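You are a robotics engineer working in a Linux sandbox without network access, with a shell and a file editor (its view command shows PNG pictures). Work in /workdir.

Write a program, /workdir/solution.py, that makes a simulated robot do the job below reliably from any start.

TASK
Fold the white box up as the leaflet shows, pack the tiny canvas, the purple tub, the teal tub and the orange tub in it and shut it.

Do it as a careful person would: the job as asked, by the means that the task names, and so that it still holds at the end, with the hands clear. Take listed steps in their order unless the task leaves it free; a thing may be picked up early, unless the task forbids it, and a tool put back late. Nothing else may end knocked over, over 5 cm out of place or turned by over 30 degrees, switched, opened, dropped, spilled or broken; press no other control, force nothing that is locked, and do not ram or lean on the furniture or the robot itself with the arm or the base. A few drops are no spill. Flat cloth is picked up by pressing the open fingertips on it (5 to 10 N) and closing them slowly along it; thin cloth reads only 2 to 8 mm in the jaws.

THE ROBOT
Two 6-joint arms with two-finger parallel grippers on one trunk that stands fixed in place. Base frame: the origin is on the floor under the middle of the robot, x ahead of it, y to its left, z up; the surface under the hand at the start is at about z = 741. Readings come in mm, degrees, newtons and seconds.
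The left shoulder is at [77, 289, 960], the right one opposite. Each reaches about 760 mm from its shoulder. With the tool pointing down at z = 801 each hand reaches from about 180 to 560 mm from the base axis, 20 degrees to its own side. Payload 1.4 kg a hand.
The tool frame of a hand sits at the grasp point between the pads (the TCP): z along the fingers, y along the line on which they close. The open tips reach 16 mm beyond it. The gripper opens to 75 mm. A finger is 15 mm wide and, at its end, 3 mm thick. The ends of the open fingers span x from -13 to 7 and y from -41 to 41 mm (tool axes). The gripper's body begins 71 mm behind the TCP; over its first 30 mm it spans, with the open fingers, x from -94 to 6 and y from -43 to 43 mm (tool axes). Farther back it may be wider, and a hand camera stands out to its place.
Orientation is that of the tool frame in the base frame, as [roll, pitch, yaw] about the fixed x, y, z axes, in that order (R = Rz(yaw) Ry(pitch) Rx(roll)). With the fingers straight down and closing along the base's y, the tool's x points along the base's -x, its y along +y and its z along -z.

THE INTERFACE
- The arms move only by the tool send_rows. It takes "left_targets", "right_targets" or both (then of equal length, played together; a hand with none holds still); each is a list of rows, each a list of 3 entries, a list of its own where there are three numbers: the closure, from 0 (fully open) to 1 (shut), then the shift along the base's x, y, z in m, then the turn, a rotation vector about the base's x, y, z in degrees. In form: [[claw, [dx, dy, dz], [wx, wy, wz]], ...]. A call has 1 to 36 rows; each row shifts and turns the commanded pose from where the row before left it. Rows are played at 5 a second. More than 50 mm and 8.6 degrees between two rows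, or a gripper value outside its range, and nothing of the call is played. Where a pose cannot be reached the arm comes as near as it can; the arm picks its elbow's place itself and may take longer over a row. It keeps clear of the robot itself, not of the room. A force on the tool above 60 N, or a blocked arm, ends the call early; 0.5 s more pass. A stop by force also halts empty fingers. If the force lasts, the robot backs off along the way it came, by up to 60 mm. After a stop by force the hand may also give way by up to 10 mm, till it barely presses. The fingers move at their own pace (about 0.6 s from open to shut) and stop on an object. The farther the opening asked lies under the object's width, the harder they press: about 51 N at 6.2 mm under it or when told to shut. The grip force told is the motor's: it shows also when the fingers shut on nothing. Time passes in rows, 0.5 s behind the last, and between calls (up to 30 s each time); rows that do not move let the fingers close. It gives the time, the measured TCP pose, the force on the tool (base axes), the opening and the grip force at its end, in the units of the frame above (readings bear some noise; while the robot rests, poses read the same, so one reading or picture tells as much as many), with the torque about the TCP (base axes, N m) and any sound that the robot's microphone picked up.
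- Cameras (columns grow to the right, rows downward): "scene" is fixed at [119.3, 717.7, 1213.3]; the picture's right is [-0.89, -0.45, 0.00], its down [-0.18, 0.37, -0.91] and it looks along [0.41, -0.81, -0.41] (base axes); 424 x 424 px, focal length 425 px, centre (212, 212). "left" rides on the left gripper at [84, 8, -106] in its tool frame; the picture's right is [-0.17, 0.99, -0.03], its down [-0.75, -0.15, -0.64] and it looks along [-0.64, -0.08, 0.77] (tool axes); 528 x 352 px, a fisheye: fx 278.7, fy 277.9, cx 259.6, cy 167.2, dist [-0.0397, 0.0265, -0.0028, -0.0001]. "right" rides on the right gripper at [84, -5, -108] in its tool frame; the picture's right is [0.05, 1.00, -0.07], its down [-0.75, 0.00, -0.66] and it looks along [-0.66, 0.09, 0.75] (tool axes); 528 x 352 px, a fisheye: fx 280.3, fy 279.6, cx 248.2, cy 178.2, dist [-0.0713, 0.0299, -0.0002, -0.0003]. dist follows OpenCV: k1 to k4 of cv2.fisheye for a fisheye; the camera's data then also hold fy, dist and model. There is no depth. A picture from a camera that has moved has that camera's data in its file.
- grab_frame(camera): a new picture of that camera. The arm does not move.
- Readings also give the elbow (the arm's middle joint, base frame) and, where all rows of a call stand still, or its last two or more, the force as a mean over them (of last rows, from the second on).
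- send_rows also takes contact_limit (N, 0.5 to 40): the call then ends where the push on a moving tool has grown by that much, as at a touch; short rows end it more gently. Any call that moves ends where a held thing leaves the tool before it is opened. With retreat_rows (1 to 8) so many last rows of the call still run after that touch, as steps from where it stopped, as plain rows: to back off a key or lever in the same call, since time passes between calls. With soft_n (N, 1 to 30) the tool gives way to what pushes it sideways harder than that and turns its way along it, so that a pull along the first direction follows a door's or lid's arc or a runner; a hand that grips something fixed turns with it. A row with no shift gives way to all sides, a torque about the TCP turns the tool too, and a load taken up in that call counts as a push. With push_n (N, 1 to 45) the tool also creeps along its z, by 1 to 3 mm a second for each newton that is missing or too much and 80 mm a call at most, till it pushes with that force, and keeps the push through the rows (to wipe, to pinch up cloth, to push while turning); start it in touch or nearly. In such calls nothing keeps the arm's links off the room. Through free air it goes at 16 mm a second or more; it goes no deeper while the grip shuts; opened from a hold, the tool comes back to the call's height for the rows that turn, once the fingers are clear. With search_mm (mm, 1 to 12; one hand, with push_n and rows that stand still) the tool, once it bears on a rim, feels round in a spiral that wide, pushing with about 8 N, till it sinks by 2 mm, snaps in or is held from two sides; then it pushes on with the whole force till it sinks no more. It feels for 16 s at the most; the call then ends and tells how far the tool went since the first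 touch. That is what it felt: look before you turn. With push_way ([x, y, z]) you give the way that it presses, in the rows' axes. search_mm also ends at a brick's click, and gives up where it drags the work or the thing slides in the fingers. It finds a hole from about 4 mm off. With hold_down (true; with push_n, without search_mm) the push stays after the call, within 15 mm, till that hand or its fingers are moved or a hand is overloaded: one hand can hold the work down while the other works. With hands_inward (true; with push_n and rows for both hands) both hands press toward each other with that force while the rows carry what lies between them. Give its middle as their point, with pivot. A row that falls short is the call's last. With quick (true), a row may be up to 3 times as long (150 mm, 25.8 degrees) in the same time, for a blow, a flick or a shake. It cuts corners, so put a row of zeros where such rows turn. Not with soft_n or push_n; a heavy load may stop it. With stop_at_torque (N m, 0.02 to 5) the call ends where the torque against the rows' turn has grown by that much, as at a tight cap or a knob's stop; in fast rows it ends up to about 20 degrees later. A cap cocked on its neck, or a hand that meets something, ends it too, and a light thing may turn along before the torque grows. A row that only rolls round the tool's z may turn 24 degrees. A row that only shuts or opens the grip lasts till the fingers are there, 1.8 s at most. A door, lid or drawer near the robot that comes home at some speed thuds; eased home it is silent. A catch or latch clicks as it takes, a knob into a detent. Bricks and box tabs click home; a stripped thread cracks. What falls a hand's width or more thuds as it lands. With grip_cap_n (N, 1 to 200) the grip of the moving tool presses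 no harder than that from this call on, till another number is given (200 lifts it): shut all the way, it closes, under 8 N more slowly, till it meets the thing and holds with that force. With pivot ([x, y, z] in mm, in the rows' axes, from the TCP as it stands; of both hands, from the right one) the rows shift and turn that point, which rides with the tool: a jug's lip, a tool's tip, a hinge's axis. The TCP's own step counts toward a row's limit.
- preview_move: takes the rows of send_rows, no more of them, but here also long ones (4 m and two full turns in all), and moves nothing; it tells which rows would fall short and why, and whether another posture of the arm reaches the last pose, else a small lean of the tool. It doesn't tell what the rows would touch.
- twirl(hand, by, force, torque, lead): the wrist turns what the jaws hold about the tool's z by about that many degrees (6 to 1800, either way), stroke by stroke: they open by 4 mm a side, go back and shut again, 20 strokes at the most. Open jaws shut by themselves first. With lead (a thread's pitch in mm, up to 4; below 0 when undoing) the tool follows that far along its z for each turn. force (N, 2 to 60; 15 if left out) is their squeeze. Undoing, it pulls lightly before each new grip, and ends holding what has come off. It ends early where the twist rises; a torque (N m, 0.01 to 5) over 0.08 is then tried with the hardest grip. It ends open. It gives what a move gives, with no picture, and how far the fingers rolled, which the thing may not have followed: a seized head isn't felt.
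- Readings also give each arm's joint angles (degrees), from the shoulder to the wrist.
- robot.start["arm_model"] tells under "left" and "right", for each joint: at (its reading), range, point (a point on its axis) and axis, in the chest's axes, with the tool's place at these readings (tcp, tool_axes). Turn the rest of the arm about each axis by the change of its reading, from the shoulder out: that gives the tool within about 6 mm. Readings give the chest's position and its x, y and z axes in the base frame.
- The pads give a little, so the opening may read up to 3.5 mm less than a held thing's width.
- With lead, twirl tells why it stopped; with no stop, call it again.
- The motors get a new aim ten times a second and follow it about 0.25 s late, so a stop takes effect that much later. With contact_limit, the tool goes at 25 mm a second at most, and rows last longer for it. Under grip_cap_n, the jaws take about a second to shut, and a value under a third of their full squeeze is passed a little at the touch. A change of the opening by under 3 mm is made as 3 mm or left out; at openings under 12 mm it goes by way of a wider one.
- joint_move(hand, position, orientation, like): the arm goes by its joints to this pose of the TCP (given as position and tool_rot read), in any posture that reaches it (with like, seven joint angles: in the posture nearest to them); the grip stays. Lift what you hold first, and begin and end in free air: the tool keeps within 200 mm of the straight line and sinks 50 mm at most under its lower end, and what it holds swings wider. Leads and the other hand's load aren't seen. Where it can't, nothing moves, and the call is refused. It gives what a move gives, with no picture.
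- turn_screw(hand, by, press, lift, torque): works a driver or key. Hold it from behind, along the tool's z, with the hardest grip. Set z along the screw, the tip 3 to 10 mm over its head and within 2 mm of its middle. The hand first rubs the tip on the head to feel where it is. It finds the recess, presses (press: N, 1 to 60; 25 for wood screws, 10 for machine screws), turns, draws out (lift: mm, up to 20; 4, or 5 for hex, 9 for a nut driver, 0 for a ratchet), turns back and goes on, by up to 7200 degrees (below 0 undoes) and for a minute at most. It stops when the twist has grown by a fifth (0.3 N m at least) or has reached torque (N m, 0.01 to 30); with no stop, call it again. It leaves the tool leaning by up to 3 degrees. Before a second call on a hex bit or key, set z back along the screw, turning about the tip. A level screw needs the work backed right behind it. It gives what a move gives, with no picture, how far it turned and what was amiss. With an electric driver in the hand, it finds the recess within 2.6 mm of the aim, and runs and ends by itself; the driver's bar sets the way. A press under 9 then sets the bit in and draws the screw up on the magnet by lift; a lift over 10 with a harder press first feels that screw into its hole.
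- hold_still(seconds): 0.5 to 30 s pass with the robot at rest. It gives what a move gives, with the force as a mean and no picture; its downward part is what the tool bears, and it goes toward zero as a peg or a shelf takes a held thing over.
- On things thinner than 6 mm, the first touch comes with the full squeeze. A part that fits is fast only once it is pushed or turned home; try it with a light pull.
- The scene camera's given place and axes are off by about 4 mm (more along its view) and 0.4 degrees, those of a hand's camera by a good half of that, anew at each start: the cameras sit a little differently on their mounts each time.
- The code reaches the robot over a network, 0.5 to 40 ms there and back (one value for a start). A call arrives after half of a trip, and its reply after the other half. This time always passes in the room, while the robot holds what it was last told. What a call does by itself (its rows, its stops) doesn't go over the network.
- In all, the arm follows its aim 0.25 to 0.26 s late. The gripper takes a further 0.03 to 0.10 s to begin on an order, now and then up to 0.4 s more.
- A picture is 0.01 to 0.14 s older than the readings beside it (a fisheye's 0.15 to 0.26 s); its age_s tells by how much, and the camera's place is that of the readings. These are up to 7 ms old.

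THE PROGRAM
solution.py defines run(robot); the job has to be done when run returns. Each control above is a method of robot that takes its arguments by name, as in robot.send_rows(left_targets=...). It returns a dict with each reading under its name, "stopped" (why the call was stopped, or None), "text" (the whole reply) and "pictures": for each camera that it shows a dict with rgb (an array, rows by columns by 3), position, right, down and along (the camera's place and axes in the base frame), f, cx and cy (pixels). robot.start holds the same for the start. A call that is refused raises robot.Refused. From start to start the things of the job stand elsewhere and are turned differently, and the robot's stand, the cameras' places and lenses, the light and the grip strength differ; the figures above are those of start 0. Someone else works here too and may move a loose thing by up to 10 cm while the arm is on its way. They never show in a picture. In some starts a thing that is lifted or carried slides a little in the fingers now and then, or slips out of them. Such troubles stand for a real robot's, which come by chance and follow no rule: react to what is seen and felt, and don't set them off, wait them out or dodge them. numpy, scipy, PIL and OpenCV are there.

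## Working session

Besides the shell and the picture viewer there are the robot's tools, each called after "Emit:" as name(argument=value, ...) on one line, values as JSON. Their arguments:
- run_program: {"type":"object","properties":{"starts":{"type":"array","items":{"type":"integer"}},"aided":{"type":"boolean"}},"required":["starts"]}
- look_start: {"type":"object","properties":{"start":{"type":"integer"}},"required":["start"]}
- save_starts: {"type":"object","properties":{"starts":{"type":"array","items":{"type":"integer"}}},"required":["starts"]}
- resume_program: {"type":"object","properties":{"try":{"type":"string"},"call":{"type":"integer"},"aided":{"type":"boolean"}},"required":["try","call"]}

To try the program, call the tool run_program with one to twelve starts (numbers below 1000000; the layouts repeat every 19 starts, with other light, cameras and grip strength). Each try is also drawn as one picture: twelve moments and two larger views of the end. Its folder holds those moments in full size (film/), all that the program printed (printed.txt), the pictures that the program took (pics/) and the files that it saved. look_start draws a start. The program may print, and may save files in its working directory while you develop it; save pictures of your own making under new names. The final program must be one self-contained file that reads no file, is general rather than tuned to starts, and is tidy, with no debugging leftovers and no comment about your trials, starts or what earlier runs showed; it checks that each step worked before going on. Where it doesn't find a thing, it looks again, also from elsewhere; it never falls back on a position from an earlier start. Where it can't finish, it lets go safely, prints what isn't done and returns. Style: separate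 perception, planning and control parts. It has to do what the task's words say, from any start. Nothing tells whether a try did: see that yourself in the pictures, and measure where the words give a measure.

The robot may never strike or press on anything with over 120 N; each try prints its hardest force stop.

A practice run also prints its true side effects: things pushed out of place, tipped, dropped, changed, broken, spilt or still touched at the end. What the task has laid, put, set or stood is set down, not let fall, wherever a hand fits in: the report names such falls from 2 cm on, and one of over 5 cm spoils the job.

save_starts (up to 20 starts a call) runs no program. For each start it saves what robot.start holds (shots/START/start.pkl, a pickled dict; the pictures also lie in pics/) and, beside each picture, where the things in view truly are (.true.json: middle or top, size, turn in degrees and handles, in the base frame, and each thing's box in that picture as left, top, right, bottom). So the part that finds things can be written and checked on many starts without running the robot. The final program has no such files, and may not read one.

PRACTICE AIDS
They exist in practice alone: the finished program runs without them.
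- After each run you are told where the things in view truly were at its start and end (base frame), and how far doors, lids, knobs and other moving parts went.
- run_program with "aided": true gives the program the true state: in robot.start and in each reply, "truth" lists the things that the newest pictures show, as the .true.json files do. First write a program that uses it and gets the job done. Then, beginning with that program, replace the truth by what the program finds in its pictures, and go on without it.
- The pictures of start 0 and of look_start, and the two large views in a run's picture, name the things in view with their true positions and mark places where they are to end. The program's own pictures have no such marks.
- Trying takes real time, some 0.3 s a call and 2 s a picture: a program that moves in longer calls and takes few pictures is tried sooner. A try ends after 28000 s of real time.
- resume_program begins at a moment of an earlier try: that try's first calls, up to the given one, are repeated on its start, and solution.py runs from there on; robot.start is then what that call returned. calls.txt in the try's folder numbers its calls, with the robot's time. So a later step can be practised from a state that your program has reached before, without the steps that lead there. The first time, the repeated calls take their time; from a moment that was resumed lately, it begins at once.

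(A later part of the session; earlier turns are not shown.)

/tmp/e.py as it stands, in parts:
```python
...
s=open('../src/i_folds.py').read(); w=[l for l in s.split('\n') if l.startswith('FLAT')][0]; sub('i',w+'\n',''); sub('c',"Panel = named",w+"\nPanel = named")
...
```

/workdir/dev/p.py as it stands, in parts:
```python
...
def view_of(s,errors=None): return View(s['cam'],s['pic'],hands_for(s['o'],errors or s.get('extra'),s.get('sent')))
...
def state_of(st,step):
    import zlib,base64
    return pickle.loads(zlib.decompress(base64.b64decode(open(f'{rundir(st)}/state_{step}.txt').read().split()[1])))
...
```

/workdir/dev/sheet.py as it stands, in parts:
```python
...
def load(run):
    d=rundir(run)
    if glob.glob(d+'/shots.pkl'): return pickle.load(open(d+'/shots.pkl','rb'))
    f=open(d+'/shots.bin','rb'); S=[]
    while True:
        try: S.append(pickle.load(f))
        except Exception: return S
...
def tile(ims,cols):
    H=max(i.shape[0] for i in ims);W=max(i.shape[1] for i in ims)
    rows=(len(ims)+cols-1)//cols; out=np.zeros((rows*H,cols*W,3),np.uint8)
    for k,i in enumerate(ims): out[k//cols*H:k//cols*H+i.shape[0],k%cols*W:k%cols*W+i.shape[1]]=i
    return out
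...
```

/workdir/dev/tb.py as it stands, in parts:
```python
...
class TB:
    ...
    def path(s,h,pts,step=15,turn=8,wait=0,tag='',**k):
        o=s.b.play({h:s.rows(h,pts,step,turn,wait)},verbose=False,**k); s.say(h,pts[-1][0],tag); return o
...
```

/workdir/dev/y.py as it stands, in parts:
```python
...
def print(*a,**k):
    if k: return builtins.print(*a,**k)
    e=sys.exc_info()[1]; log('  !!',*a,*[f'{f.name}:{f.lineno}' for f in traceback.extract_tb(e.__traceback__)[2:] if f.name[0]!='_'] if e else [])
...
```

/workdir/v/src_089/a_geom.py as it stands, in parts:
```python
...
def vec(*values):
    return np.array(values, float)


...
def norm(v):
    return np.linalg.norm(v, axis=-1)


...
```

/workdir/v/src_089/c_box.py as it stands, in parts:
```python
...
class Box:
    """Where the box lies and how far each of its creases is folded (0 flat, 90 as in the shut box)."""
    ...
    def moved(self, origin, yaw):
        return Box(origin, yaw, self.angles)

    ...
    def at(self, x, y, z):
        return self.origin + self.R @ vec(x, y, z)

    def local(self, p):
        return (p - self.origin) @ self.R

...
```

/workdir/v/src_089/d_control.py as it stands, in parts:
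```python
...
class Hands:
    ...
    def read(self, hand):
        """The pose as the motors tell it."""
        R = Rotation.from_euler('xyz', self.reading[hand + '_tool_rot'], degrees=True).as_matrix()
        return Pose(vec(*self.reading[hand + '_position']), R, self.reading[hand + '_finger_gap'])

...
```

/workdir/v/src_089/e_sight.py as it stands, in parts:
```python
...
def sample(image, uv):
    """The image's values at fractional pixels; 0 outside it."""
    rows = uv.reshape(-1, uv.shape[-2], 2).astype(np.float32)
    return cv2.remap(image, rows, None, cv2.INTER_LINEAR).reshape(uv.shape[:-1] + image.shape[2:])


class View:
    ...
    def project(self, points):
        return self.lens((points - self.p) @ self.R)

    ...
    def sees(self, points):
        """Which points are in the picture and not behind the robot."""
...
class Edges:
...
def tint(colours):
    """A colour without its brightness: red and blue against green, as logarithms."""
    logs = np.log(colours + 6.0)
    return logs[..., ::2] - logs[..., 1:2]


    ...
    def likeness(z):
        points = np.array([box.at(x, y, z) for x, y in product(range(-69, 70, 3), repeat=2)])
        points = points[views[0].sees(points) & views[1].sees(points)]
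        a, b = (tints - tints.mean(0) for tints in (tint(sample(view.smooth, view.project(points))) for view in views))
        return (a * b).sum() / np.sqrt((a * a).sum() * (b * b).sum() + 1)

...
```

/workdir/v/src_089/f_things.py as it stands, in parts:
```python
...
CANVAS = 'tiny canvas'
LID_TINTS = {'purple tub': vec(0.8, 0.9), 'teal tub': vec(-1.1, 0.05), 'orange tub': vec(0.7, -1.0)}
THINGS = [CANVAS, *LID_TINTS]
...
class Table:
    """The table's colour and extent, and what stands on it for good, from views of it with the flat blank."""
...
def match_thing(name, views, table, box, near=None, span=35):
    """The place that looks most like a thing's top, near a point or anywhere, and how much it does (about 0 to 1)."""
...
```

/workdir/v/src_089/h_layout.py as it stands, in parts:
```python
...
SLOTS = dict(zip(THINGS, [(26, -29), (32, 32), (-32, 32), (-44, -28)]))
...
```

```bash
cd /workdir/dev && cat > ds.py <<'E'
import os
def dataset():
    runs={}
    for f in sorted(glob.glob('/workdir/runs/*/state_make_room.txt')):
        d=f.split('/')[-2]; r,s=d.split('_start')
        if int(r)>=64 and os.path.exists(f.replace('state_make_room.txt','shots.bin')): runs[int(s)]=f'{int(r)}:{s}'
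    return [runs[k] for k in sorted(runs)]
def scene_of(run):
    c=f'/tmp/ds_{run}.pkl'
    if not os.path.exists(c):
        S=load(run); pickle.dump(([s for s in S if 'look_round' in s['tag']][-18:],[s for s in S if 'spot' in s['tag'] or 'search' in s['tag']]),open(c,'wb'))
    L,P=pickle.load(open(c,'rb')); D=state_of(run,'make_room'); E=dict(D['errors'],scene=D['scene'])
    V=[view_of(s,E) for s in L]; b=Box(*D['box']); tb=Box(*L[-1]['box'][:2])
    T={n:b.at(*tb.local(vec(*t['centre'][:2],t['foot_top_z'][1]))) for n,t in L[-1]['items'].items()}
    return V,b,T,P,L
E
./py <<'E'
exec(open('ds.py').read())
np.set_printoptions(precision=2,suppress=True,sign=' ',floatmode='fixed')
for run in dataset():
    try: V,b,T,P,L=scene_of(run)
    except Exception as e: print(run,'err',e); continue
    t=Table(V,b); out=[]
    for cam in ('left',):
        row=[f"{run:6}",str(t.card[cam].astype(int)),'w',str(tint(t.wood[cam])-tint(t.card[cam]))]
        for n in LID_TINTS:
            c=[]
            for v in V:
                if v.name!='scene' and n in T and v.sees(T[n][None])[0]:
                    pts=T[n]+np.array([[x,y,0] for x in (-8,0,8) for y in (-8,0,8)]); c.append(np.median(tint(sample(v.smooth,v.project(pts))),0)-tint(t.card[v.name]))
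            row+= [n[0],str(np.median(c,0)) if c else '-']
        print(*row)
E
```

```text
66:0   [ 196  186  181] w [ 0.19 -0.47] p [ 0.71  0.81] t [-1.04 -0.03] o [ 0.65 -0.78]
66:1   [ 197  191  176] w [ 0.18 -0.43] p [ 0.73  0.84] t [-1.01  0.03] o [ 0.65 -0.75]
65:2   [ 183  180  181] w [ 0.24 -0.38] p [ 0.92  1.07] t [-1.26  0.05] o [ 0.65 -1.09]
66:4   [ 178  177  164] w [ 0.30 -0.17] p [ 0.81  0.92] t [-1.01  0.03] o [ 0.69 -0.73]
66:7   [ 203  196  177] w [ 0.25 -0.11] p [ 0.78  0.92] t [-1.01 -0.01] o [ 0.68 -0.82]
65:9   [ 237  223  194] w [ 0.20 -0.05] p [ 0.54  0.50] t [-1.08  0.01] o [ 0.57 -0.78]
64:11  [ 234  221  206] w [ 0.19 -0.41] p [ 0.88  1.00] t [-1.02 -0.02] o [ 0.47 -0.54]
66:15  [ 243  241  220] w [ 0.18 -0.20] p [ 0.78  0.88] t [-0.91  0.08] o [ 0.62 -0.98]
68:19  [ 209  196  171] w [ 0.27 -0.23] p [ 0.72  0.80] t [-1.22  0.03] o [ 0.51 -0.77]
72:20  [ 253  250  213] w [ 0.32 -0.20] p [ 1.04  1.08] t [-1.10  0.05] o [ 0.54 -0.83]
68:21  [ 214  208  188] w [ 0.19 -0.28] p [ 0.85  1.02] t [-1.17 -0.00] o [ 0.61 -0.77]
68:22  [ 217  231  212] w [ 0.22 -0.10] p [ 0.76  0.84] t [-0.96  0.02] o [ 0.43 -0.47]
68:24  [ 211  205  188] w [ 0.14 -0.38] p [ 0.77  0.89] t [-0.98  0.02] o [ 0.62 -0.81]
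72:25  [ 248  253  239] w [ 0.12 -0.42] p [ 0.87  1.00] t [-1.21 -0.02] o [ 0.39 -0.63]
72:26  [ 249  227  212] w [ 0.11 -0.51] p [ 0.88  0.98] t [-1.19  0.06] o [ 0.58 -0.95]
72:27  [ 206  203  188] w [ 0.20 -0.12] p [ 0.82  0.90] t [-1.06  0.04] o [ 0.58 -0.81]
68:28  [ 232  215  209] w [ 0.18 -0.22] p [ 0.60  0.55] t [-1.12  0.03] o [ 0.56 -0.77]
68:29  [ 196  191  171] w [ 0.17 -0.32] p [ 0.83  0.89] t [-1.10  0.03] o [ 0.70 -1.03]
72:30  [ 185  183  171] w [ 0.10 -0.45] p [ 0.81  0.93] t [-1.08  0.08] o [ 0.60 -0.98]
72:31  [ 204  193  186] w [ 0.11 -0.28] p [ 0.71  0.80] t [-0.88  0.06] o [ 0.61 -0.88]
72:32  [ 214  216  201] w [ 0.21 -0.17] p [ 0.76  0.89] t [-1.09  0.02] o [ 0.61 -0.79]
72:33  [ 231  198  174] w [ 0.11 -0.33] p [ 0.83  0.98] t [-1.08 -0.02] o [ 0.65 -0.70]
72:34  [ 194  201  191] w [ 0.09 -0.62] p [ 0.82  0.94] t [-0.99 -0.00] o [ 0.65 -0.91]
82:35  [ 212  194  178] w [ 0.23 -0.47] p [ 0.79  0.91] t [-1.06  0.03] o [ 0.55 -0.76]
82:36  [ 182  190  185] w [ 0.19 -0.28] p [ 0.78  0.93] t [-1.10  0.02] o [ 0.66 -0.76]
72:37  [ 171  166  167] w [ 0.22 -0.30] p [ 0.86  1.04] t [-1.37 -0.06] o [ 0.76 -0.82]
83:40  [ 250  235  240] w [ 0.17 -0.29] p [ 0.79  0.83] t [-0.94  0.08] o [ 0.43 -0.62]
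83:41  [ 213  215  191] w [ 0.23 -0.36] p [ 0.76  0.77] t [-0.98  0.07] o [ 0.55 -0.76]
79:42  [ 174  168  142] w [ 0.13 -0.20] p [ 0.73  0.79] t [-0.91  0.02] o [ 0.60 -0.79]
82:43  [ 221  203  188] w [ 0.18 -0.17] p [ 0.77  0.81] t [-0.83  0.04] o [ 0.55 -0.75]
81:45  [ 183  166  165] w [ 0.22 -0.19] p [ 0.82  0.93] t [-1.05  0.12] o [ 0.60 -1.31]
83:48  [ 220  233  198] w [ 0.17 -0.69] p [ 0.80  0.82] t [-1.05  0.04] o [ 0.52 -0.78]
79:49  [ 250  250  248] w [ 0.12 -0.32] p [ 0.84  1.01] t [-1.17 -0.06] o [ 0.40 -0.44]
79:50  [ 176  161  169] w [ 0.24 -0.13] p [ 0.75  0.88] t [-1.01 -0.00] o [ 0.70 -0.81]
81:51  [ 194  161  148] w [ 0.21 -0.04] p [ 0.80  0.90] t [-0.94  0.05] o [ 0.61 -0.88]
79:52  [ 194  181  169] w [ 0.26 -0.12] p [ 0.70  0.81] t [-0.97  0.02] o [ 0.58 -0.78]
82:53  [ 216  227  192] w [ 0.20 -0.64] p [ 0.77  0.83] t [-0.78  0.08] o [ 0.57 -1.11]
83:54  [ 199  197  178] w [ 0.16 -0.40] p [ 0.74  0.81] t [-0.95  0.10] o [ 0.47 -0.80]
79:55  [ 225  222  197] w [ 0.24 -0.20] p [ 0.83  0.95] t [-1.06  0.06] o [ 0.65 -1.09]
79:56  [ 203  183  164] w [ 0.34 -0.19] p [ 0.81  0.88] t [-1.17  0.10] o [ 0.57 -1.12]
81:57  [ 246  226  196] w [ 0.10 -0.44] p [ 0.81  0.90] t [-1.24  0.03] o [ 0.61 -1.09]
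81:58  [ 161  154  148] w [ 0.17 -0.41] p [ 0.81  0.89] t [-1.04  0.04] o [ 0.63 -0.63]
83:59  [ 223  220  192] w [ 0.24 -0.45] p [ 0.92  0.97] t [-1.00  0.08] o [ 0.48 -0.77]
83:60  [ 227  205  175] w [ 0.25 -0.11] p [ 0.94  1.06] t [-1.22  0.00] o [ 0.61 -0.65]
83:61  [ 199  179  179] w [ 0.27 -0.32] p [ 0.79  0.80] t [-1.06  0.09] o [ 0.61 -1.27]
83:62  [ 215  219  203] w [ 0.26 -0.17] p [ 0.90  0.93] t [-1.02  0.07] o [ 0.60 -1.10]
83:63  [ 253  224  209] w [ 0.20 -0.27] p [ 0.91  1.05] t [-1.11 -0.03] o [ 0.51 -0.52]
81:64  [ 202  199  197] w [ 0.07 -0.35] p [ 0.78  0.88] t [-0.90  0.04] o [ 0.55 -0.92]
83:65  [ 198  181  172] w [ 0.22 -0.28] p [ 0.99  1.12] t [-1.20 -0.00] o [ 0.70 -1.18]
88:66  [ 226  236  208] w [ 0.11 -0.47] p [ 0.58  0.50] t [-1.14  0.01] o [ 0.61 -0.88]
91:80  [ 235  242  228] w [ 0.17 -0.58] p [ 0.76  0.81] t [-0.88 -0.04] o [ 0.43 -0.38]
```

```bash
cd /workdir/dev && cat > lk.py <<'E'
exec(open('ds.py').read())
def both(name,V,t,b,true):
    """true score, error, and the best false score"""
    keep={}
    G=cv2.GaussianBlur
    place,score=match_thing(name,V,t,b,true,12)
    # false: mask the true place
    L=t.likeness
    def masked(n,c,col,cell,boxed):
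        l=L(n,c,col,cell,boxed)
        if cell==3.0:
            X,Y=np.meshgrid(np.arange(150,850,3.),np.arange(-640,520,3.),indexing='ij'); l=l*(np.hypot(X-true[0],Y-true[1])>55)
        return l
    t.likeness=masked
    r,_=match_thing(name,V,t,b); del t.likeness
    p,f=match_thing(name,V,t,b,r.p,12)
    return score,norm((place.p-true)[:2]),f,p.p[:2]
E
cat > _a.py <<'E'
exec(open('lk.py').read())
half=int(sys.argv[1])
for run in dataset()[half::2]:
    V,b,T,P,L=scene_of(run); t=Table(V,b); row=[f'{run:6}']
    for lid in (vec(0.7,-1.0),vec(0.55,-0.6),vec(0.48,-0.42)):
        LID_TINTS['orange tub']=lid
        s,e,f,p=both('orange tub',V,t,b,T['orange tub']); row.append(f'| {s:.2f} e{e:.1f} f{f:.2f}'+(f' {p.astype(int)}' if f>0.3 else ''))
    print(*row,flush=True)
E
(./py 0 < _a.py > /tmp/a0.txt 2>&1 &) ; ./py 1 < _a.py > /tmp/a1.txt 2>&1; sleep 15; cat /tmp/a0.txt /tmp/a1.txt
```

```text
66:0   | 0.95 e3.2 f0.06 | 0.96 e1.0 f0.13 | 0.90 e2.8 f0.22
65:2   | 0.97 e2.2 f0.13 | 0.97 e2.8 f0.16 | 0.96 e3.6 f0.17
66:7   | 0.96 e1.4 f0.09 | 0.99 e1.4 f0.11 | 0.99 e1.4 f0.11
64:11  | 0.45 e6.3 f0.05 | 0.89 e2.8 f0.08 | 0.96 e2.2 f0.12
68:19  | 0.96 e2.2 f0.10 | 1.00 e2.2 f0.20 | 0.99 e2.0 f0.24
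68:21  | 0.93 e1.0 f0.08 | 0.98 e1.4 f0.15 | 0.96 e2.8 f0.17
68:24  | 0.97 e5.1 f0.07 | 0.98 e4.0 f0.08 | 0.97 e4.1 f0.40 [291 532]
72:26  | 0.95 e1.0 f0.18 | 0.98 e1.0 f0.25 | 0.91 e3.0 f0.31 [152 257]
68:28  | 0.95 e2.2 f0.05 | 0.96 e2.2 f0.12 | 0.93 e2.8 f0.18
72:30  | 0.99 e2.2 f0.03 | 0.99 e2.8 f0.08 | 0.71 e5.0 f0.32 [ 157 -315]
72:32  | 0.91 e2.0 f0.10 | 0.97 e1.4 f0.15 | 0.96 e1.4 f0.18
72:34  | 0.96 e1.0 f0.22 | 0.93 e1.0 f0.29 | 0.60 e16.5 f0.32 [155 351]
82:36  | 0.98 e2.2 f0.05 | 0.96 e2.2 f0.10 | 0.94 e2.2 f0.24
83:40  | 0.81 e2.8 f0.64 [628  40] | 0.92 e1.0 f0.10 | 0.92 e1.0 f0.16
79:42  | 0.98 e1.4 f0.07 | 0.99 e1.4 f0.12 | 0.99 e1.4 f0.15
81:45  | 0.92 e2.0 f0.03 | 0.95 e2.0 f0.08 | 0.94 e2.0 f0.10
79:49  | 0.48 e6.4 f0.05 | 0.92 e1.0 f0.10 | 0.99 e1.0 f0.13
81:51  | 0.97 e1.0 f0.14 | 0.97 e1.4 f0.19 | 0.97 e1.4 f0.18
82:53  | 1.01 e1.0 f0.07 | 0.98 e2.2 f0.20 | 0.44 e21.0 f0.34 [ 145 -401]
79:55  | 1.00 e2.2 f0.04 | 0.98 e2.8 f0.13 | 0.96 e2.8 f0.10
81:57  | 0.99 e2.2 f0.16 | 0.98 e1.0 f0.23 | 0.93 e2.0 f0.28
83:59  | 0.79 e1.0 f0.03 | 0.95 e0.0 f0.12 | 0.44 e9.1 f0.20
83:61  | 0.99 e1.0 f0.03 | 0.98 e1.4 f0.08 | 0.97 e1.4 f0.20
83:63  | 0.78 e3.0 f0.15 | 0.89 e3.0 f0.17 | 0.94 e2.2 f0.08
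83:65  | 0.88 e3.2 f0.06 | 0.92 e1.4 f0.08 | 0.91 e1.4 f0.11
91:80  | 0.12 e14.3 f0.02 | 0.96 e1.4 f0.15 | 0.97 e0.0 f0.48 [ 155 -321]
66:1   | 0.84 e1.4 f0.03 | 0.94 e2.0 f0.10 | 0.94 e2.0 f0.10
66:4   | 0.97 e2.2 f0.15 | 1.00 e1.4 f0.16 | 0.99 e2.2 f0.25
65:9   | 0.96 e2.8 f0.01 | 0.96 e2.2 f0.13 | 0.95 e2.0 f0.19
66:15  | 0.87 e1.4 f0.16 | 0.85 e1.4 f0.19 | 0.83 e2.0 f0.21
72:20  | 0.80 e2.8 f0.07 | 0.93 e1.4 f0.13 | 0.93 e1.0 f0.15
68:22  | 0.53 e2.2 f0.13 | 0.84 e2.8 f0.11 | 0.88 e1.4 f0.28
72:25  | 0.75 e4.1 f0.16 | 0.96 e2.0 f0.21 | 0.99 e2.0 f0.25
72:27  | 0.89 e3.0 f0.00 | 0.95 e3.2 f0.03 | 0.95 e2.2 f0.06
68:29  | 1.00 e1.0 f0.04 | 0.99 e1.0 f0.11 | 0.97 e2.0 f0.12
72:31  | 0.86 e4.0 f0.19 | 0.98 e3.2 f0.25 | 0.97 e3.2 f0.29
72:33  | 0.90 e3.2 f0.08 | 0.98 e2.8 f0.14 | 0.98 e2.8 f0.21
82:35  | 0.85 e1.4 f0.29 | 0.98 e1.4 f0.44 [154 376] | 0.85 e2.8 f0.12
72:37  | 0.98 e1.0 f0.13 | 0.99 e1.0 f0.04 | 0.98 e1.0 f0.10
83:41  | 0.86 e5.1 f0.16 | 0.98 e3.2 f0.09 | 0.98 e3.2 f0.17
82:43  | 0.98 e4.0 f0.05 | 0.99 e3.2 f0.06 | 0.97 e3.2 f0.07
83:48  | 0.88 e0.0 f0.08 | 0.95 e1.0 f0.11 | 0.75 e4.1 f0.38 [ 137 -259]
79:50  | 0.86 e3.2 f0.78 [476 184] | 0.97 e3.2 f0.88 [476 184] | 0.98 e2.8 f0.06
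79:52  | 0.92 e3.0 f0.15 | 0.99 e2.2 f0.18 | 0.98 e2.2 f0.19
83:54  | 0.81 e4.5 f0.11 | 0.92 e4.1 f0.25 | 0.97 e2.2 f0.17
79:56  | 0.99 e1.0 f0.19 | 1.00 e1.0 f0.24 | 0.99 e1.0 f0.26
81:58  | 0.76 e1.4 f0.05 | 0.97 e0.0 f0.12 | 0.97 e0.0 f0.19
83:60  | 0.92 e3.2 f0.20 | 1.00 e3.0 f0.30 [ 149 -477] | 1.00 e3.0 f0.40 [ 148 -479]
83:62  | 1.00 e3.0 f0.07 | 0.98 e3.2 f0.18 | 0.96 e3.2 f0.20
81:64  | 0.93 e1.4 f0.08 | 0.95 e1.4 f0.10 | 0.95 e2.2 f0.06
88:66  | 0.94 e2.2 f0.07 | 0.92 e2.2 f0.19 | 0.77 e8.9 f0.15
```

```bash
cd /workdir/dev && sed -n '/def check_contents/,/^class Folder/p' ../src/j_job.py; cat > _a.py <<'E'
exec(open('lk.py').read())
half=int(sys.argv[1])
for run in dataset()[half::2]:
    V,b,T,P,L=scene_of(run); t=Table(V,b); row=[f'{run:6}']
    for n,lids in (('purple tub',(vec(0.8,0.9),vec(0.65,0.7))),('teal tub',(vec(-1.1,.05),vec(-.85,.05)))):
      for lid in lids:
        LID_TINTS[n]=lid
        s,e,f,p=both(n,V,t,b,T[n]); row.append(f'| {s:.2f} e{e:.1f} f{f:.2f}')
    p,s=match_thing(CANVAS,V,t,b,T[CANVAS],12); row.append(f'| C {s:.2f} e{norm((p.p-T[CANVAS])[:2]):.1f}')
    print(*row,flush=True)
E
(./py 0 < _a.py > /tmp/a0.txt 2>&1 &) ; ./py 1 < _a.py > /tmp/a1.txt 2>&1; sleep 15; cat /tmp/a0.txt /tmp/a1.txt
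```

```text
    def check_contents(self):
        """Looks into the box from above, and finds anew any thing that isn't there."""
        box = self.world.box
        self.rest('right')
        self.travel('left', Pose(box.at(5, 60, 150), box.tool(-90, -10), OPEN), rest=2)
        places = {name: self.spot(name, 'left') for name in THINGS}
        for name, place in places.items():
            if place is None:
                self.search(name)

    def pack(self):
        self.take_stock()
        self.find_missing()
        for _ in range(12):
            if all(map(self.is_packed, THINGS)):
                self.check_contents()
            name = next((name for name in THINGS if not self.is_packed(name)), None)
            if name is None:
                return
            plan = (self.plan(name, [self.slot(name, self.world.box)])
                    or self.plan(name, Parking(self.world, self.world.box, list(self.arms.values())).places(name)))
            if plan is None:
                break
            self.carry(plan)
        del self.world.things[name]
        raise Trouble(f'the {name} could not be put into the box')


class Folder(Carrier):
66:0   | 1.01 e1.0 f0.04 | 1.01 e1.0 f0.08 | 0.97 e2.2 f0.76 | 0.97 e2.2 f0.74 | C 1.25 e1.4
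65:2   | 1.01 e2.0 f0.03 | 1.00 e2.0 f0.05 | 1.00 e1.0 f0.84 | 1.00 e1.0 f0.82 | C 1.15 e2.2
66:7   | 0.99 e1.0 f0.00 | 1.01 e1.0 f0.01 | 0.98 e2.2 f0.00 | 0.99 e2.2 f0.00 | C 1.21 e1.0
64:11  | 0.99 e1.0 f0.93 | 0.98 e1.0 f0.04 | 0.95 e2.0 f0.75 | 0.95 e2.0 f0.73 | C 1.15 e2.2
68:19  | 0.99 e0.0 f0.09 | 0.99 e0.0 f0.13 | 0.87 e2.8 f0.81 | 0.87 e2.2 f0.81 | C 1.14 e2.2
68:21  | 0.99 e2.2 f0.00 | 0.99 e2.0 f0.00 | 0.99 e2.0 f0.00 | 1.00 e1.0 f0.73 | C 1.10 e2.2
68:24  | 0.94 e1.0 f0.91 | 0.94 e1.0 f0.15 | 1.01 e2.0 f0.84 | 1.01 e2.0 f0.82 | C 1.13 e3.0
72:26  | 0.97 e1.0 f0.00 | 0.98 e2.0 f0.00 | 0.99 e3.2 f0.00 | 1.00 e2.2 f0.00 | C 1.24 e1.0
68:28  | 0.68 e2.2 f0.46 | 0.68 e1.0 f0.45 | 0.98 e2.2 f0.91 | 0.99 e2.2 f0.88 | C 0.94 e2.2
72:30  | 0.96 e1.4 f0.87 | 0.95 e1.4 f0.88 | 0.94 e2.0 f0.87 | 0.94 e2.0 f0.87 | C 1.13 e2.8
72:32  | 0.99 e0.0 f0.88 | 1.00 e0.0 f0.80 | 0.84 e2.2 f0.76 | 0.88 e2.2 f0.75 | C 1.11 e1.4
72:34  | 0.98 e1.0 f0.78 | 0.97 e1.0 f0.13 | 0.99 e1.0 f0.00 | 1.00 e1.0 f0.00 | C 1.24 e2.2
82:36  | 0.95 e2.0 f0.70 | 0.95 e2.0 f0.68 | 1.00 e1.0 f0.94 | 0.99 e1.0 f0.94 | C 1.18 e1.4
83:40  | 0.97 e2.0 f0.02 | 0.97 e2.0 f0.03 | 0.99 e1.0 f0.87 | 0.99 e0.0 f0.86 | C 1.02 e2.2
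79:42  | 0.99 e1.0 f0.17 | 1.00 e1.0 f0.25 | 0.98 e2.0 f0.88 | 0.99 e2.2 f0.87 | C 1.13 e1.0
81:45  | 0.96 e1.4 f0.01 | 0.97 e1.4 f0.01 | 0.96 e1.0 f0.97 | 0.97 e1.0 f0.98 | C 1.19 e1.0
79:49  | 0.95 e1.0 f0.87 | 0.95 e1.0 f0.87 | 0.95 e1.4 f0.88 | 0.94 e1.4 f0.88 | C 0.91 e1.4
81:51  | 1.00 e0.0 f0.00 | 1.01 e0.0 f0.01 | 0.86 e1.0 f0.80 | 0.90 e1.4 f0.83 | C 1.22 e1.4
82:53  | 0.97 e1.0 f0.79 | 0.97 e1.0 f0.78 | 0.99 e0.0 f0.00 | 1.01 e0.0 f0.00 | C 1.25 e2.2
79:55  | 0.97 e1.4 f0.24 | 0.96 e1.4 f0.32 | 0.99 e1.4 f0.93 | 0.98 e1.4 f0.93 | C 1.02 e2.0
81:57  | 1.00 e1.0 f0.05 | 1.01 e1.0 f0.08 | 0.93 e4.1 f0.78 | 0.93 e4.1 f0.76 | C 1.18 e1.0
83:59  | 1.01 e2.0 f0.19 | 1.01 e2.0 f0.23 | 1.00 e1.0 f0.00 | 1.00 e1.0 f0.71 | C 1.09 e2.2
83:61  | 1.02 e1.0 f0.02 | 1.02 e1.0 f0.04 | 0.98 e2.2 f0.86 | 0.99 e2.2 f0.85 | C 1.07 e1.0
83:63  | 0.98 e2.0 f0.76 | 0.99 e1.0 f0.02 | 0.98 e1.4 f0.00 | 0.99 e1.4 f0.00 | C 1.15 e1.4
83:65  | 1.00 e1.4 f0.95 | 1.01 e1.4 f0.02 | 0.96 e2.0 f0.76 | 0.96 e2.0 f0.73 | C 1.28 e1.0
66:1   | 1.01 e0.0 f0.00 | 1.02 e0.0 f0.00 | 1.03 e0.0 f1.02 | 1.03 e0.0 f1.02 | C 1.17 e1.0
66:4   | 1.02 e1.0 f0.36 | 1.02 e1.0 f0.37 | 0.99 e2.0 f0.88 | 0.99 e2.2 f0.86 | C 1.12 e1.0
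65:9   | 0.62 e7.3 f0.42 | 0.62 e7.3 f0.43 | 0.97 e1.4 f0.00 | 0.98 e1.4 f0.00 | C 0.72 e2.2
66:15  | 0.97 e1.0 f0.79 | 0.97 e0.0 f0.78 | 1.00 e1.0 f0.00 | 1.01 e1.4 f0.00 | C 1.17 e1.4
72:20  | 1.02 e0.0 f0.00 | 1.02 e0.0 f0.01 | 1.03 e0.0 f0.69 | 1.03 e0.0 f0.68 | C 1.10 e1.0
68:22  | 0.91 e2.2 f0.00 | 0.91 e2.8 f0.00 | 0.96 e2.0 f0.81 | 0.97 e2.0 f0.82 | C 1.12 e1.4
72:25  | 0.99 e1.4 f0.03 | 1.00 e1.0 f0.05 | 0.96 e1.4 f0.00 | 0.98 e1.4 f0.00 | C 1.21 e2.2
72:27  | 0.97 e2.0 f0.91 | 1.00 e1.0 f0.00 | 0.97 e1.4 f0.72 | 0.98 e1.4 f0.72 | C 1.28 e1.0
68:29  | 0.92 e2.8 f0.80 | 0.92 e2.2 f0.01 | 0.96 e0.0 f0.00 | 0.96 e0.0 f0.00 | C 0.98 e1.0
72:31  | 0.95 e2.2 f0.00 | 0.96 e2.2 f0.00 | 0.96 e1.4 f0.73 | 0.95 e1.4 f0.71 | C 1.28 e0.0
72:33  | 0.95 e2.0 f0.14 | 0.96 e2.0 f0.24 | 1.00 e2.2 f0.00 | 1.00 e2.2 f0.00 | C 1.22 e2.2
82:35  | 0.94 e1.0 f0.95 | 0.97 e1.0 f0.01 | 1.02 e0.0 f0.00 | 1.03 e0.0 f0.00 | C 1.18 e1.0
72:37  | 0.99 e1.0 f0.89 | 1.00 e1.0 f0.04 | 1.01 e1.4 f0.00 | 1.01 e1.4 f0.00 | C 1.22 e0.0
83:41  | 0.89 e3.6 f0.01 | 0.90 e3.6 f0.08 | 0.96 e3.0 f0.83 | 0.97 e2.0 f0.84 | C 1.21 e2.0
82:43  | 0.97 e2.2 f0.28 | 0.96 e2.2 f0.28 | 0.98 e2.2 f0.80 | 0.99 e2.2 f0.78 | C 1.03 e2.2
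83:48  | 0.88 e7.1 f0.89 | 0.89 e7.1 f0.90 | 1.01 e2.0 f0.00 | 1.01 e1.4 f0.00 | C 1.10 e2.2
79:50  | 0.99 e1.0 f0.00 | 0.99 e1.0 f0.01 | 0.96 e2.2 f0.72 | 0.96 e2.8 f0.71 | C 1.29 e0.0
79:52  | 0.98 e2.0 f0.07 | 0.99 e1.0 f0.03 | 0.99 e1.4 f0.00 | 1.01 e1.4 f0.00 | C 1.19 e1.4
83:54  | 0.93 e1.0 f0.90 | 0.96 e1.0 f0.93 | 1.01 e0.0 f0.00 | 1.03 e0.0 f0.00 | C 1.21 e1.4
79:56  | 0.99 e2.0 f0.92 | 1.00 e1.0 f0.94 | 1.01 e1.4 f0.00 | 1.01 e1.4 f0.00 | C 1.19 e1.4
81:58  | 1.02 e1.0 f0.00 | 1.02 e1.0 f0.02 | 1.01 e0.0 f0.98 | 1.01 e0.0 f0.98 | C 1.11 e1.0
83:60  | 0.96 e3.0 f0.00 | 0.96 e3.0 f0.00 | 0.97 e2.0 f0.84 | 0.98 e2.0 f0.84 | C 1.02 e1.4
83:62  | 0.92 e2.8 f0.38 | 0.91 e4.2 f0.37 | 0.99 e2.2 f0.77 | 0.99 e2.2 f0.75 | C 1.03 e2.2
81:64  | 0.97 e2.0 f0.93 | 0.99 e2.0 f0.93 | 0.91 e1.4 f0.00 | 0.92 e1.4 f0.00 | C 1.22 e1.0
88:66  | 0.78 e5.0 f0.19 | 0.78 e3.6 f0.23 | 1.00 e2.2 f0.98 | 1.01 e2.2 f0.99 | C 1.08 e2.2
```

```bash
cd /workdir/dev && cat > _a.py <<'E'
exec(open('lk.py').read())
half=int(sys.argv[1]); R=[]; n='orange tub'
for run in [r for r in dataset() if int(r.split(':')[0])>=72][half::2]:
    V,b,T,P,L=scene_of(run); t=Table(V,b); tb0=Box(*L[-1]['box'][:2]); to=lambda p:b.at(*tb0.local(vec(*p)))
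    for s in P:
        if 'spot' not in s['tag'] or n not in s['items']: continue
        v=view_of(s); tb=Box(*s['box']) if len(s['box'])>2 else Box(*s['box'][:2]); bb=tb.moved(to(tb.origin),tb.yaw)
        it=s['items'][n]; p=to(vec(*it['centre'][:2],it['foot_top_z'][1])); inbox=abs(bb.local(p)[:2]).max()<76
        cases=[('in' if inbox else 'out',p)]
        if not inbox and 'pack' in s['tag']: cases.append(('empty',bb.at(*SLOTS[n],30)))
        for kind,q in cases:
            if not v.sees(q[None])[0] or norm(q-v.p)>290: continue
            o=[]
            for lid in (vec(0.7,-1.0),vec(0.55,-0.6)):
                LID_TINTS[n]=lid; pl,sc=match_thing(n,[v],t,bb,q); o+=[sc,pl.p]
            R.append((run,s['n'],kind,s['tag'].split('/')[-3:],o[0],o[2],norm(o[1]-o[3]),norm((o[1]-q)[:2]),norm((o[3]-q)[:2])))
pickle.dump(R,open(f'/tmp/r{half}.pkl','wb'))
E
(./py 0 < _a.py > /tmp/a0.txt 2>&1 &) ; ./py 1 < _a.py > /tmp/a1.txt 2>&1; sleep 20; cat /tmp/a0.txt /tmp/a1.txt; python3 - <<'E'
import pickle,numpy as np
np.set_printoptions(precision=2,suppress=True)
R=sum((pickle.load(open(f'/tmp/r{h}.pkl','rb')) for h in (0,1)),[])
for k in ('out','in','empty'):
    A=np.array([r[4:] for r in R if r[2]==k]); print(k,len(A)); print(np.percentile(A,[0,5,50,95,100],axis=0))
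for r in R:
    if (r[2]!='empty' and (r[5]<0.5 or r[6]>4)) or (r[2]=='empty' and r[5]>0.2): print(r[:4],np.array(r[4:]))
E
```

```text
out 185
[[ 0.18  0.54  0.    0.    0.  ]
 [ 0.66  0.87  0.    1.    1.  ]
 [ 0.99  1.    1.    4.47  4.47]
 [ 1.03  1.03  7.24 12.53 13.56]
 [ 1.03  1.04 25.32 22.02 22.02]]
in 103
[[ 0.83  0.83  0.    1.    1.  ]
 [ 0.94  0.96  0.    1.41  1.41]
 [ 1.01  1.02  1.    4.12  3.61]
 [ 1.03  1.03  2.24  7.13  7.13]
 [ 1.04  1.04  2.24 12.04 12.04]]
empty 82
[[  0.     0.     0.    35.23  40.2 ]
 [  0.     0.     0.    73.9   48.54]
 [  0.     0.     0.   113.14 113.14]
 [  0.     0.02 206.04 113.14 113.14]
 [  0.05   0.23 224.86 113.14 113.14]]
('72:26', 603, 'out', ['_c', 'carry', 'spot']) [ 0.68  0.98  7.07 11.05  4.  ]
('72:30', 56, 'out', ['_c', 'carry', 'spot']) [ 0.65  0.8   5.   14.76 10.63]
('83:40', 38, 'out', ['_c', 'carry', 'spot']) [ 0.82  0.92  5.39 10.05 13.42]
('83:40', 55, 'out', ['_c', 'carry', 'spot']) [ 0.92  0.92  5.39  5.39 10.77]
('79:42', 96, 'out', ['_c', 'carry', 'spot']) [ 0.68  0.95  8.06  9.22 15.81]
('79:42', 500, 'out', ['_c', 'carry', 'spot']) [ 0.51  0.87  4.24 11.4   7.21]
('79:49', 60, 'out', ['_c', 'carry', 'spot']) [ 0.18  0.54 25.32 14.56 13.6 ]
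('79:49', 511, 'out', ['_c', 'carry', 'spot']) [0.48 1.   9.9  3.61 6.4 ]
('81:57', 54, 'out', ['_c', 'carry', 'spot']) [ 0.77  0.85 18.6   4.12 17.46]
('81:57', 96, 'out', ['_c', 'carry', 'spot']) [ 0.89  0.93  7.28  4.12 10.  ]
('83:59', 38, 'out', ['_c', 'carry', 'spot']) [ 0.6   0.82 24.76 11.05 19.92]
('83:59', 56, 'out', ['_c', 'carry', 'spot']) [ 0.9   0.92  6.32  4.12 10.05]
('83:61', 94, 'out', ['_c', 'carry', 'spot']) [ 0.89  0.94  4.47 11.7  15.26]
('83:65', 656, 'out', ['_c', 'carry', 'spot']) [0.98 1.03 4.12 7.28 3.16]
('72:27', 91, 'out', ['_c', 'carry', 'spot']) [ 0.94  1.02  4.47 13.6   9.22]
('72:31', 91, 'out', ['_c', 'carry', 'spot']) [0.87 1.03 8.06 8.06 0.  ]
('72:33', 56, 'out', ['_c', 'carry', 'spot']) [ 0.46  0.96  8.6  10.63  2.24]
('72:33', 72, 'out', ['_c', 'carry', 'spot']) [ 0.44  0.98  7.   18.03 11.05]
('83:48', 59, 'out', ['_c', 'carry', 'spot']) [0.61 0.76 8.94 9.49 7.07]
('83:48', 113, 'out', ['_c', 'carry', 'spot']) [ 0.91  0.85 11.31  1.41  9.9 ]
('79:52', 55, 'out', ['_c', 'carry', 'spot']) [ 0.51  0.9   5.66 10.63  5.  ]
('83:62', 543, 'empty', ['_c', 'carry', 'spot']) [ 0.05  0.23  3.61 43.42 40.79]
('81:64', 564, 'out', ['_c', 'carry', 'spot']) [0.86 1.02 5.1  8.06 3.  ]
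```

```bash
cd /workdir/dev && cat > _b.py <<'E'
exec(open('lk.py').read()); n='orange tub'; ims=[]
for run,k in (('81:57',54),('83:59',38),('83:48',113),('79:49',60),('79:42',96),('72:33',56)):
    V,b,T,P,L=scene_of(run); t=Table(V,b); tb0=Box(*L[-1]['box'][:2]); to=lambda p:b.at(*tb0.local(vec(*p)))
    s=next(s for s in P if s['n']==k); v=view_of(s); it=s['items'][n]; q=to(vec(*it['centre'][:2],it['foot_top_z'][1]))
    g=np.arange(-60,60.); plane=np.stack(np.meshgrid(q[0]+g,q[1]+g,t.level+25,indexing='ij'),-1)[:,:,0]; col=sample(v.smooth,v.project(plane))
    row=[col[:,:,::-1].astype(np.uint8)]; marks=[]
    for lid in (vec(0.7,-1.0),vec(0.55,-0.6)):
        LID_TINTS[n]=lid; row.append(np.dstack([(255*t.likeness(n,v.name,col,1.0,False)).astype(np.uint8)]*3)); marks.append(match_thing(n,[v],t,b,q)[0].p-q)
    row=[cv2.resize(i,None,fx=2,fy=2) for i in row]
    for i in row:
        cv2.circle(i,(120,120),3,(0,255,0),-1)
    for i,m in zip(row[1:],marks): cv2.circle(i,(int(120+2*m[1]),int(120+2*m[0])),3,(0,0,255),-1)
    ims+=row
cv2.imwrite('/workdir/v/s.png',tile(ims,6))
E
./py < _b.py
```

```text
(no output)
```

View /workdir/v/s.png

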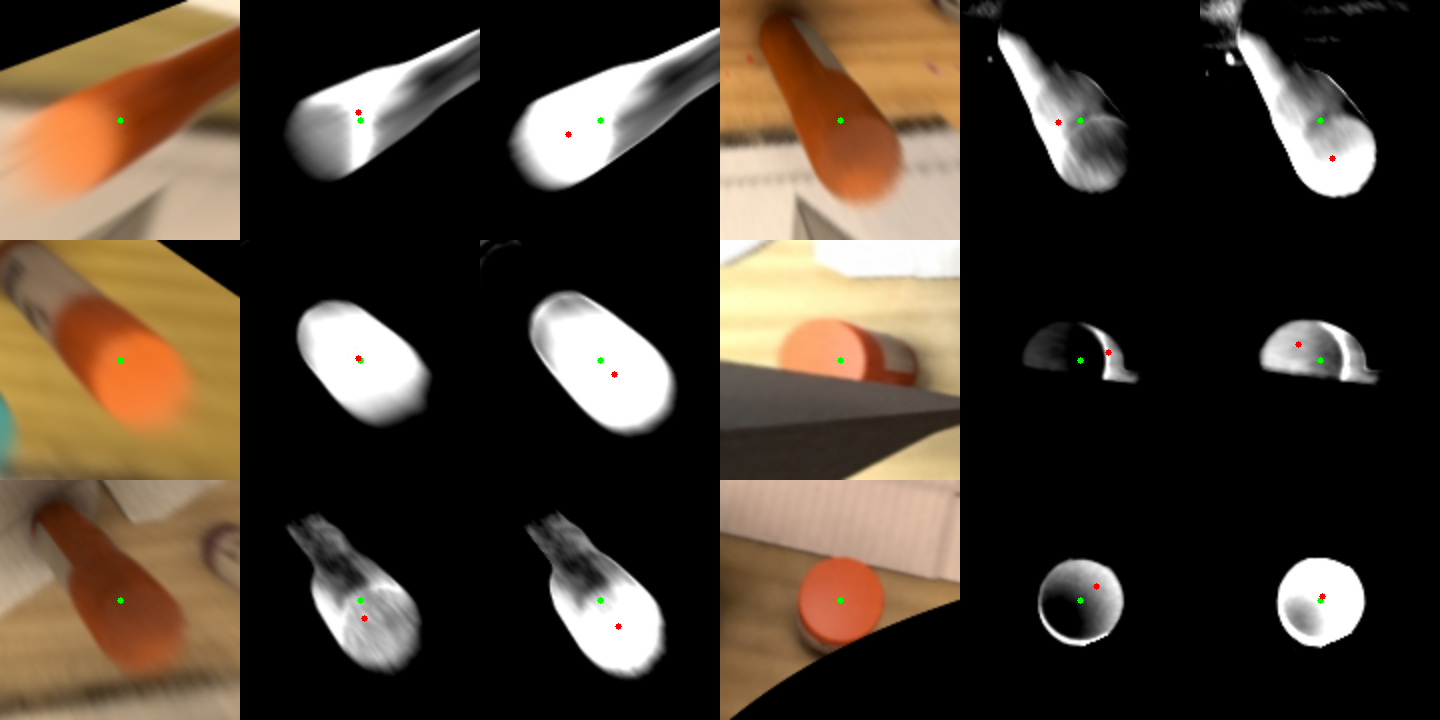

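```bash
cd /workdir/dev && sed -i "s/'orange tub': vec(0.7, -1.0)}/'orange tub': vec(0.55, -0.6)}/" ../src/f_things.py && grep -n "^LID_TINTS" ../src/f_things.py; grep -n "def plan_carry" -B32 -A32 ../src/h_layout.py; grep -n "def reaches" -A12 ../src/b_arm.py; grep -n "def freedom" -A12 ../src/g_plan.py; grep -n "def approach" -A22 ../src/d_control.py; grep -n "cannot reach" -B14 -A3 ../src/*.py
```

```text
6:LID_TINTS = {'purple tub': vec(0.8, 0.9), 'teal tub': vec(-1.1, 0.05), 'orange tub': vec(0.55, -0.6)}
56-
57-        angle, boxes = box.angles[wall], [part_way(box, goal, part * share) for share in np.linspace(0, 1, 5)]
58-        roll, drawn = np.clip(rolled - angle, 0, 30), boxes[-1].folded({wall: max(angle, 48)})
59-        take = [holding(box, angle, gap, roll) for gap in (56, 24, 0)]
60-        out = np.clip(85 - drawn.angles[wall], 0, out)
61-        kick = 0.65 * max(80 - drawn.angles[wall] - out, 0) * drawn.R @ PANELS[wall].outward  # of a wall that springs back when let go
62-        draw = [holding(box, 89) for box in boxes[:-1]] + [shifted(holding(drawn, 89 - out, 0, out), kick)]
63-        yield Drawing(hand, wall, take, [shifted(pose, Z * 2) for pose in draw], holding(drawn, drawn.angles[wall], 56, out), drawn)
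64-
65-
66-def grips(arm, name, place, hold):
67-    """Poses that hold a thing at a place, the likeliest first. The canvas turns a little to suit the fingers."""
68-    lean, past = hold
69-    if name == CANVAS:
70-        ahead = arm.azimuth(place.p) + wrap(place.yaw - arm.azimuth(place.p), 180)
71-        headings, height, gap = [ahead + turn for turn in (0, 180, 8, -8, 16, -16)], 5, OPEN
72-    else:
73-        headings, height, gap = [arm.azimuth(place.p) + turn for turn in sorted(range(-105, 106, 15), key=abs)], 8, 64
74-    poses = [tips_at(place.p + vec(cos(heading) * past, sin(heading) * past, height), tool(heading, lean), gap) for heading in headings]
75-    return [pose for pose in poses if arm.reaches(pose)]
76-
77-
78-def backed(pose, distance=55.0):
79-    """The pose from which the fingers go straight in."""
80-    return shifted(pose, unit(Z * 0.3 - pose.R[:, 2]) * distance)
81-
82-
83-def lifted(arm, pose):
84-    """A pose just off the table, and a little nearer to the shoulder so that it stays in reach."""
85-    return shifted(pose, rot_z(arm.azimuth(pose.p)) @ vec(-6, 0, 18))
86-
87-
88:def plan_carry(spaces, name, place, goals, holds=HOLDS):
89-    """The easiest way to bring a thing to one of the goals, which come in the order of preference; or None."""
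90-    plans = []
91-    for (hand, space), hold in product(spaces.items(), holds):
92-        if any(plan.cost < hold[0] * 0.1 for plan in plans):
93-            continue
94-        take, room = roomiest(lambda pose: min(space.fit(backed(pose, d)) for d in (0, 25, 55)), grips(space.arm, name, place, hold), 6)
95-        for goal in goals if room > -4 else []:
96-            if norm((goal.p - space.arm.base)[:2]) > 520 + 4 * hold[0]:
97-                continue
98-            puts = [pose._replace(gap=SIZES[name][1] + 14) for pose in grips(space.arm, name, goal, hold)
99-                    if name != CANVAS or abs(pose.R[:, 1] @ rot_z(goal.yaw)[:, 0]) < 0.01]
100-            put, more = roomiest(lambda pose: min(space.fit(shifted(pose, Z * z)) for z in (0, 25, 80)), puts, 4)
101-            if more > -2:
102-                detour = norm(goal.p - place.p) - norm(goals[0].p - place.p)
103-                plans.append(Carry(hold[0] * 0.1 + detour * 0.02 + max(0, 6 - room) + max(0, 4 - more), name, hand, take, put, goal))
104-                break
105-    return min(plans, key=lambda plan: plan.cost, default=None)
106-
107-
108-class Parking:
109-    """Where things can wait while the box is drawn to its work place and folded there."""
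110-
111-    def __init__(self, world, work, arms):
112-        self.world, self.work, self.arms = world, work, arms
113-        swept = np.any([footprint(part_way(world.box, work, part)) for part in np.linspace(0, 1, 9)], 0)
114-        zone = (work.local(ground_at(0))[..., :2] @ WORK_ZONE[:, :2].T + WORK_ZONE[:, 2]).max(-1)
115-        self.clear = np.minimum(distance_to(swept) - 12, zone).astype(np.float32)
116-
117-    def allows(self, name, place, spare=0.0):
118-        return sample(self.clear, cell_of(foot_outline(name, place))).min() > spare
119-
120-    def places(self, name, relay=False):
67:    def reaches(self, pose, margin=1.0):
68-        return self.margin(*self.nominal(pose.p, pose.R)) > margin
69-
70-    def raised(self, pose, height):
71-        """A pose moved up, with the tool leaning outward as far as the arm's length asks for it."""
72-        pose, azimuth = shifted(pose, Z * height), self.azimuth(pose.p)
73-        leaning = (turned(pose, tip_of(pose), vec(sin(azimuth), -cos(azimuth), 0) * lean) for lean in range(0, 25, 4))
74-        return next((pose for pose in leaning if self.reaches(pose, 2.7)), pose)
75-
76-    def azimuth(self, p):
77-        return atan2(p[1] - self.base[1], p[0] - self.base[0])
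78-
79-    def loaded_joints(self, p, R, aim=None):
38:    def freedom(self, pose):
39-        """How far a pose is from the joints' limits, the robot's body and its other arm; below 0 it can't be had."""
40-        asked = Pose(*self.arm.nominal(pose.p, pose.R, 2), pose.gap)
41-        capsules = self.arm.capsules(asked)
42-        return min(capsule_gap(capsules, self.other) - 5, capsule_gap(capsules[:12], self.shoulder), body_gap(capsules) - 3,
43-                   (self.arm.margin(asked.p, asked.R) - 1) * 10)
44-
45-    def clearance(self, pose):
46-        """How far the arm, without its fingers, stays from the things on the table."""
47-        return point_gap(self.arm.capsules(pose)[6:], self.obstacles)
48-
49-    def fit(self, pose):
50-        """The room for a hand at work, whose fingers may come close to things."""
66:    def approach(self, hand, goal):
67-        """Goes straight to a pose nearby, with the sag that the arm shows now made up for, and settles there."""
68-        aim = shifted(goal, Z * np.clip(self.aim(hand).p[2] - self.pose(hand).p[2], 0, 8))
69-        self.move(hand, aim if self.arms[hand].reaches(aim) else goal, step=12, rest=1)
70-        self.settle(hand, goal)
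71-
72-    def settle(self, hand, goal, within=1.3, most=12.0):
73-        """Asks for more than the goal, by `most` mm at the most, till the soft arm has got there."""
74-        for _ in range(3):
75-            miss = goal.p - self.pose(hand).p
76-            if norm(miss) < within:
77-                break
78-            aim = self.aim(hand)
79-            extra = aim.p + miss - goal.p
80-            aim = shifted(aim, miss - extra * max(0.0, 1 - most / max(norm(extra), 1e-6)))
81-            if self.arms[hand].reaches(aim):
82-                self.move(hand, aim, rest=1)
83-
84-    def motor_poses(self, hand, poses, step, turn):
85-        arm, last, asked = self.arms[hand], self.aim(hand), [self.sent[hand]]
86-        for goal in poses:
87-            for pose in between(last, goal, step, turn):
88-                p, R = arm.nominal(pose.p, pose.R)
../src/d_control.py-76-            if norm(miss) < within:
../src/d_control.py-77-                break
../src/d_control.py-78-            aim = self.aim(hand)
../src/d_control.py-79-            extra = aim.p + miss - goal.p
../src/d_control.py-80-            aim = shifted(aim, miss - extra * max(0.0, 1 - most / max(norm(extra), 1e-6)))
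../src/d_control.py-81-            if self.arms[hand].reaches(aim):
../src/d_control.py-82-                self.move(hand, aim, rest=1)
../src/d_control.py-83-
../src/d_control.py-84-    def motor_poses(self, hand, poses, step, turn):
../src/d_control.py-85-        arm, last, asked = self.arms[hand], self.aim(hand), [self.sent[hand]]
../src/d_control.py-86-        for goal in poses:
../src/d_control.py-87-            for pose in between(last, goal, step, turn):
../src/d_control.py-88-                p, R = arm.nominal(pose.p, pose.R)
../src/d_control.py-89-                if arm.margin(p, R) < 0.3:
../src/d_control.py:90:                    raise Trouble(f'the {hand} hand cannot reach {np.round(pose.p)}')
../src/d_control.py-91-                asked += between(asked[-1], Pose(p, R, pose.gap), 49.0, 8.5)
../src/d_control.py-92-            last = goal
../src/d_control.py-93-        return asked[1:]
```

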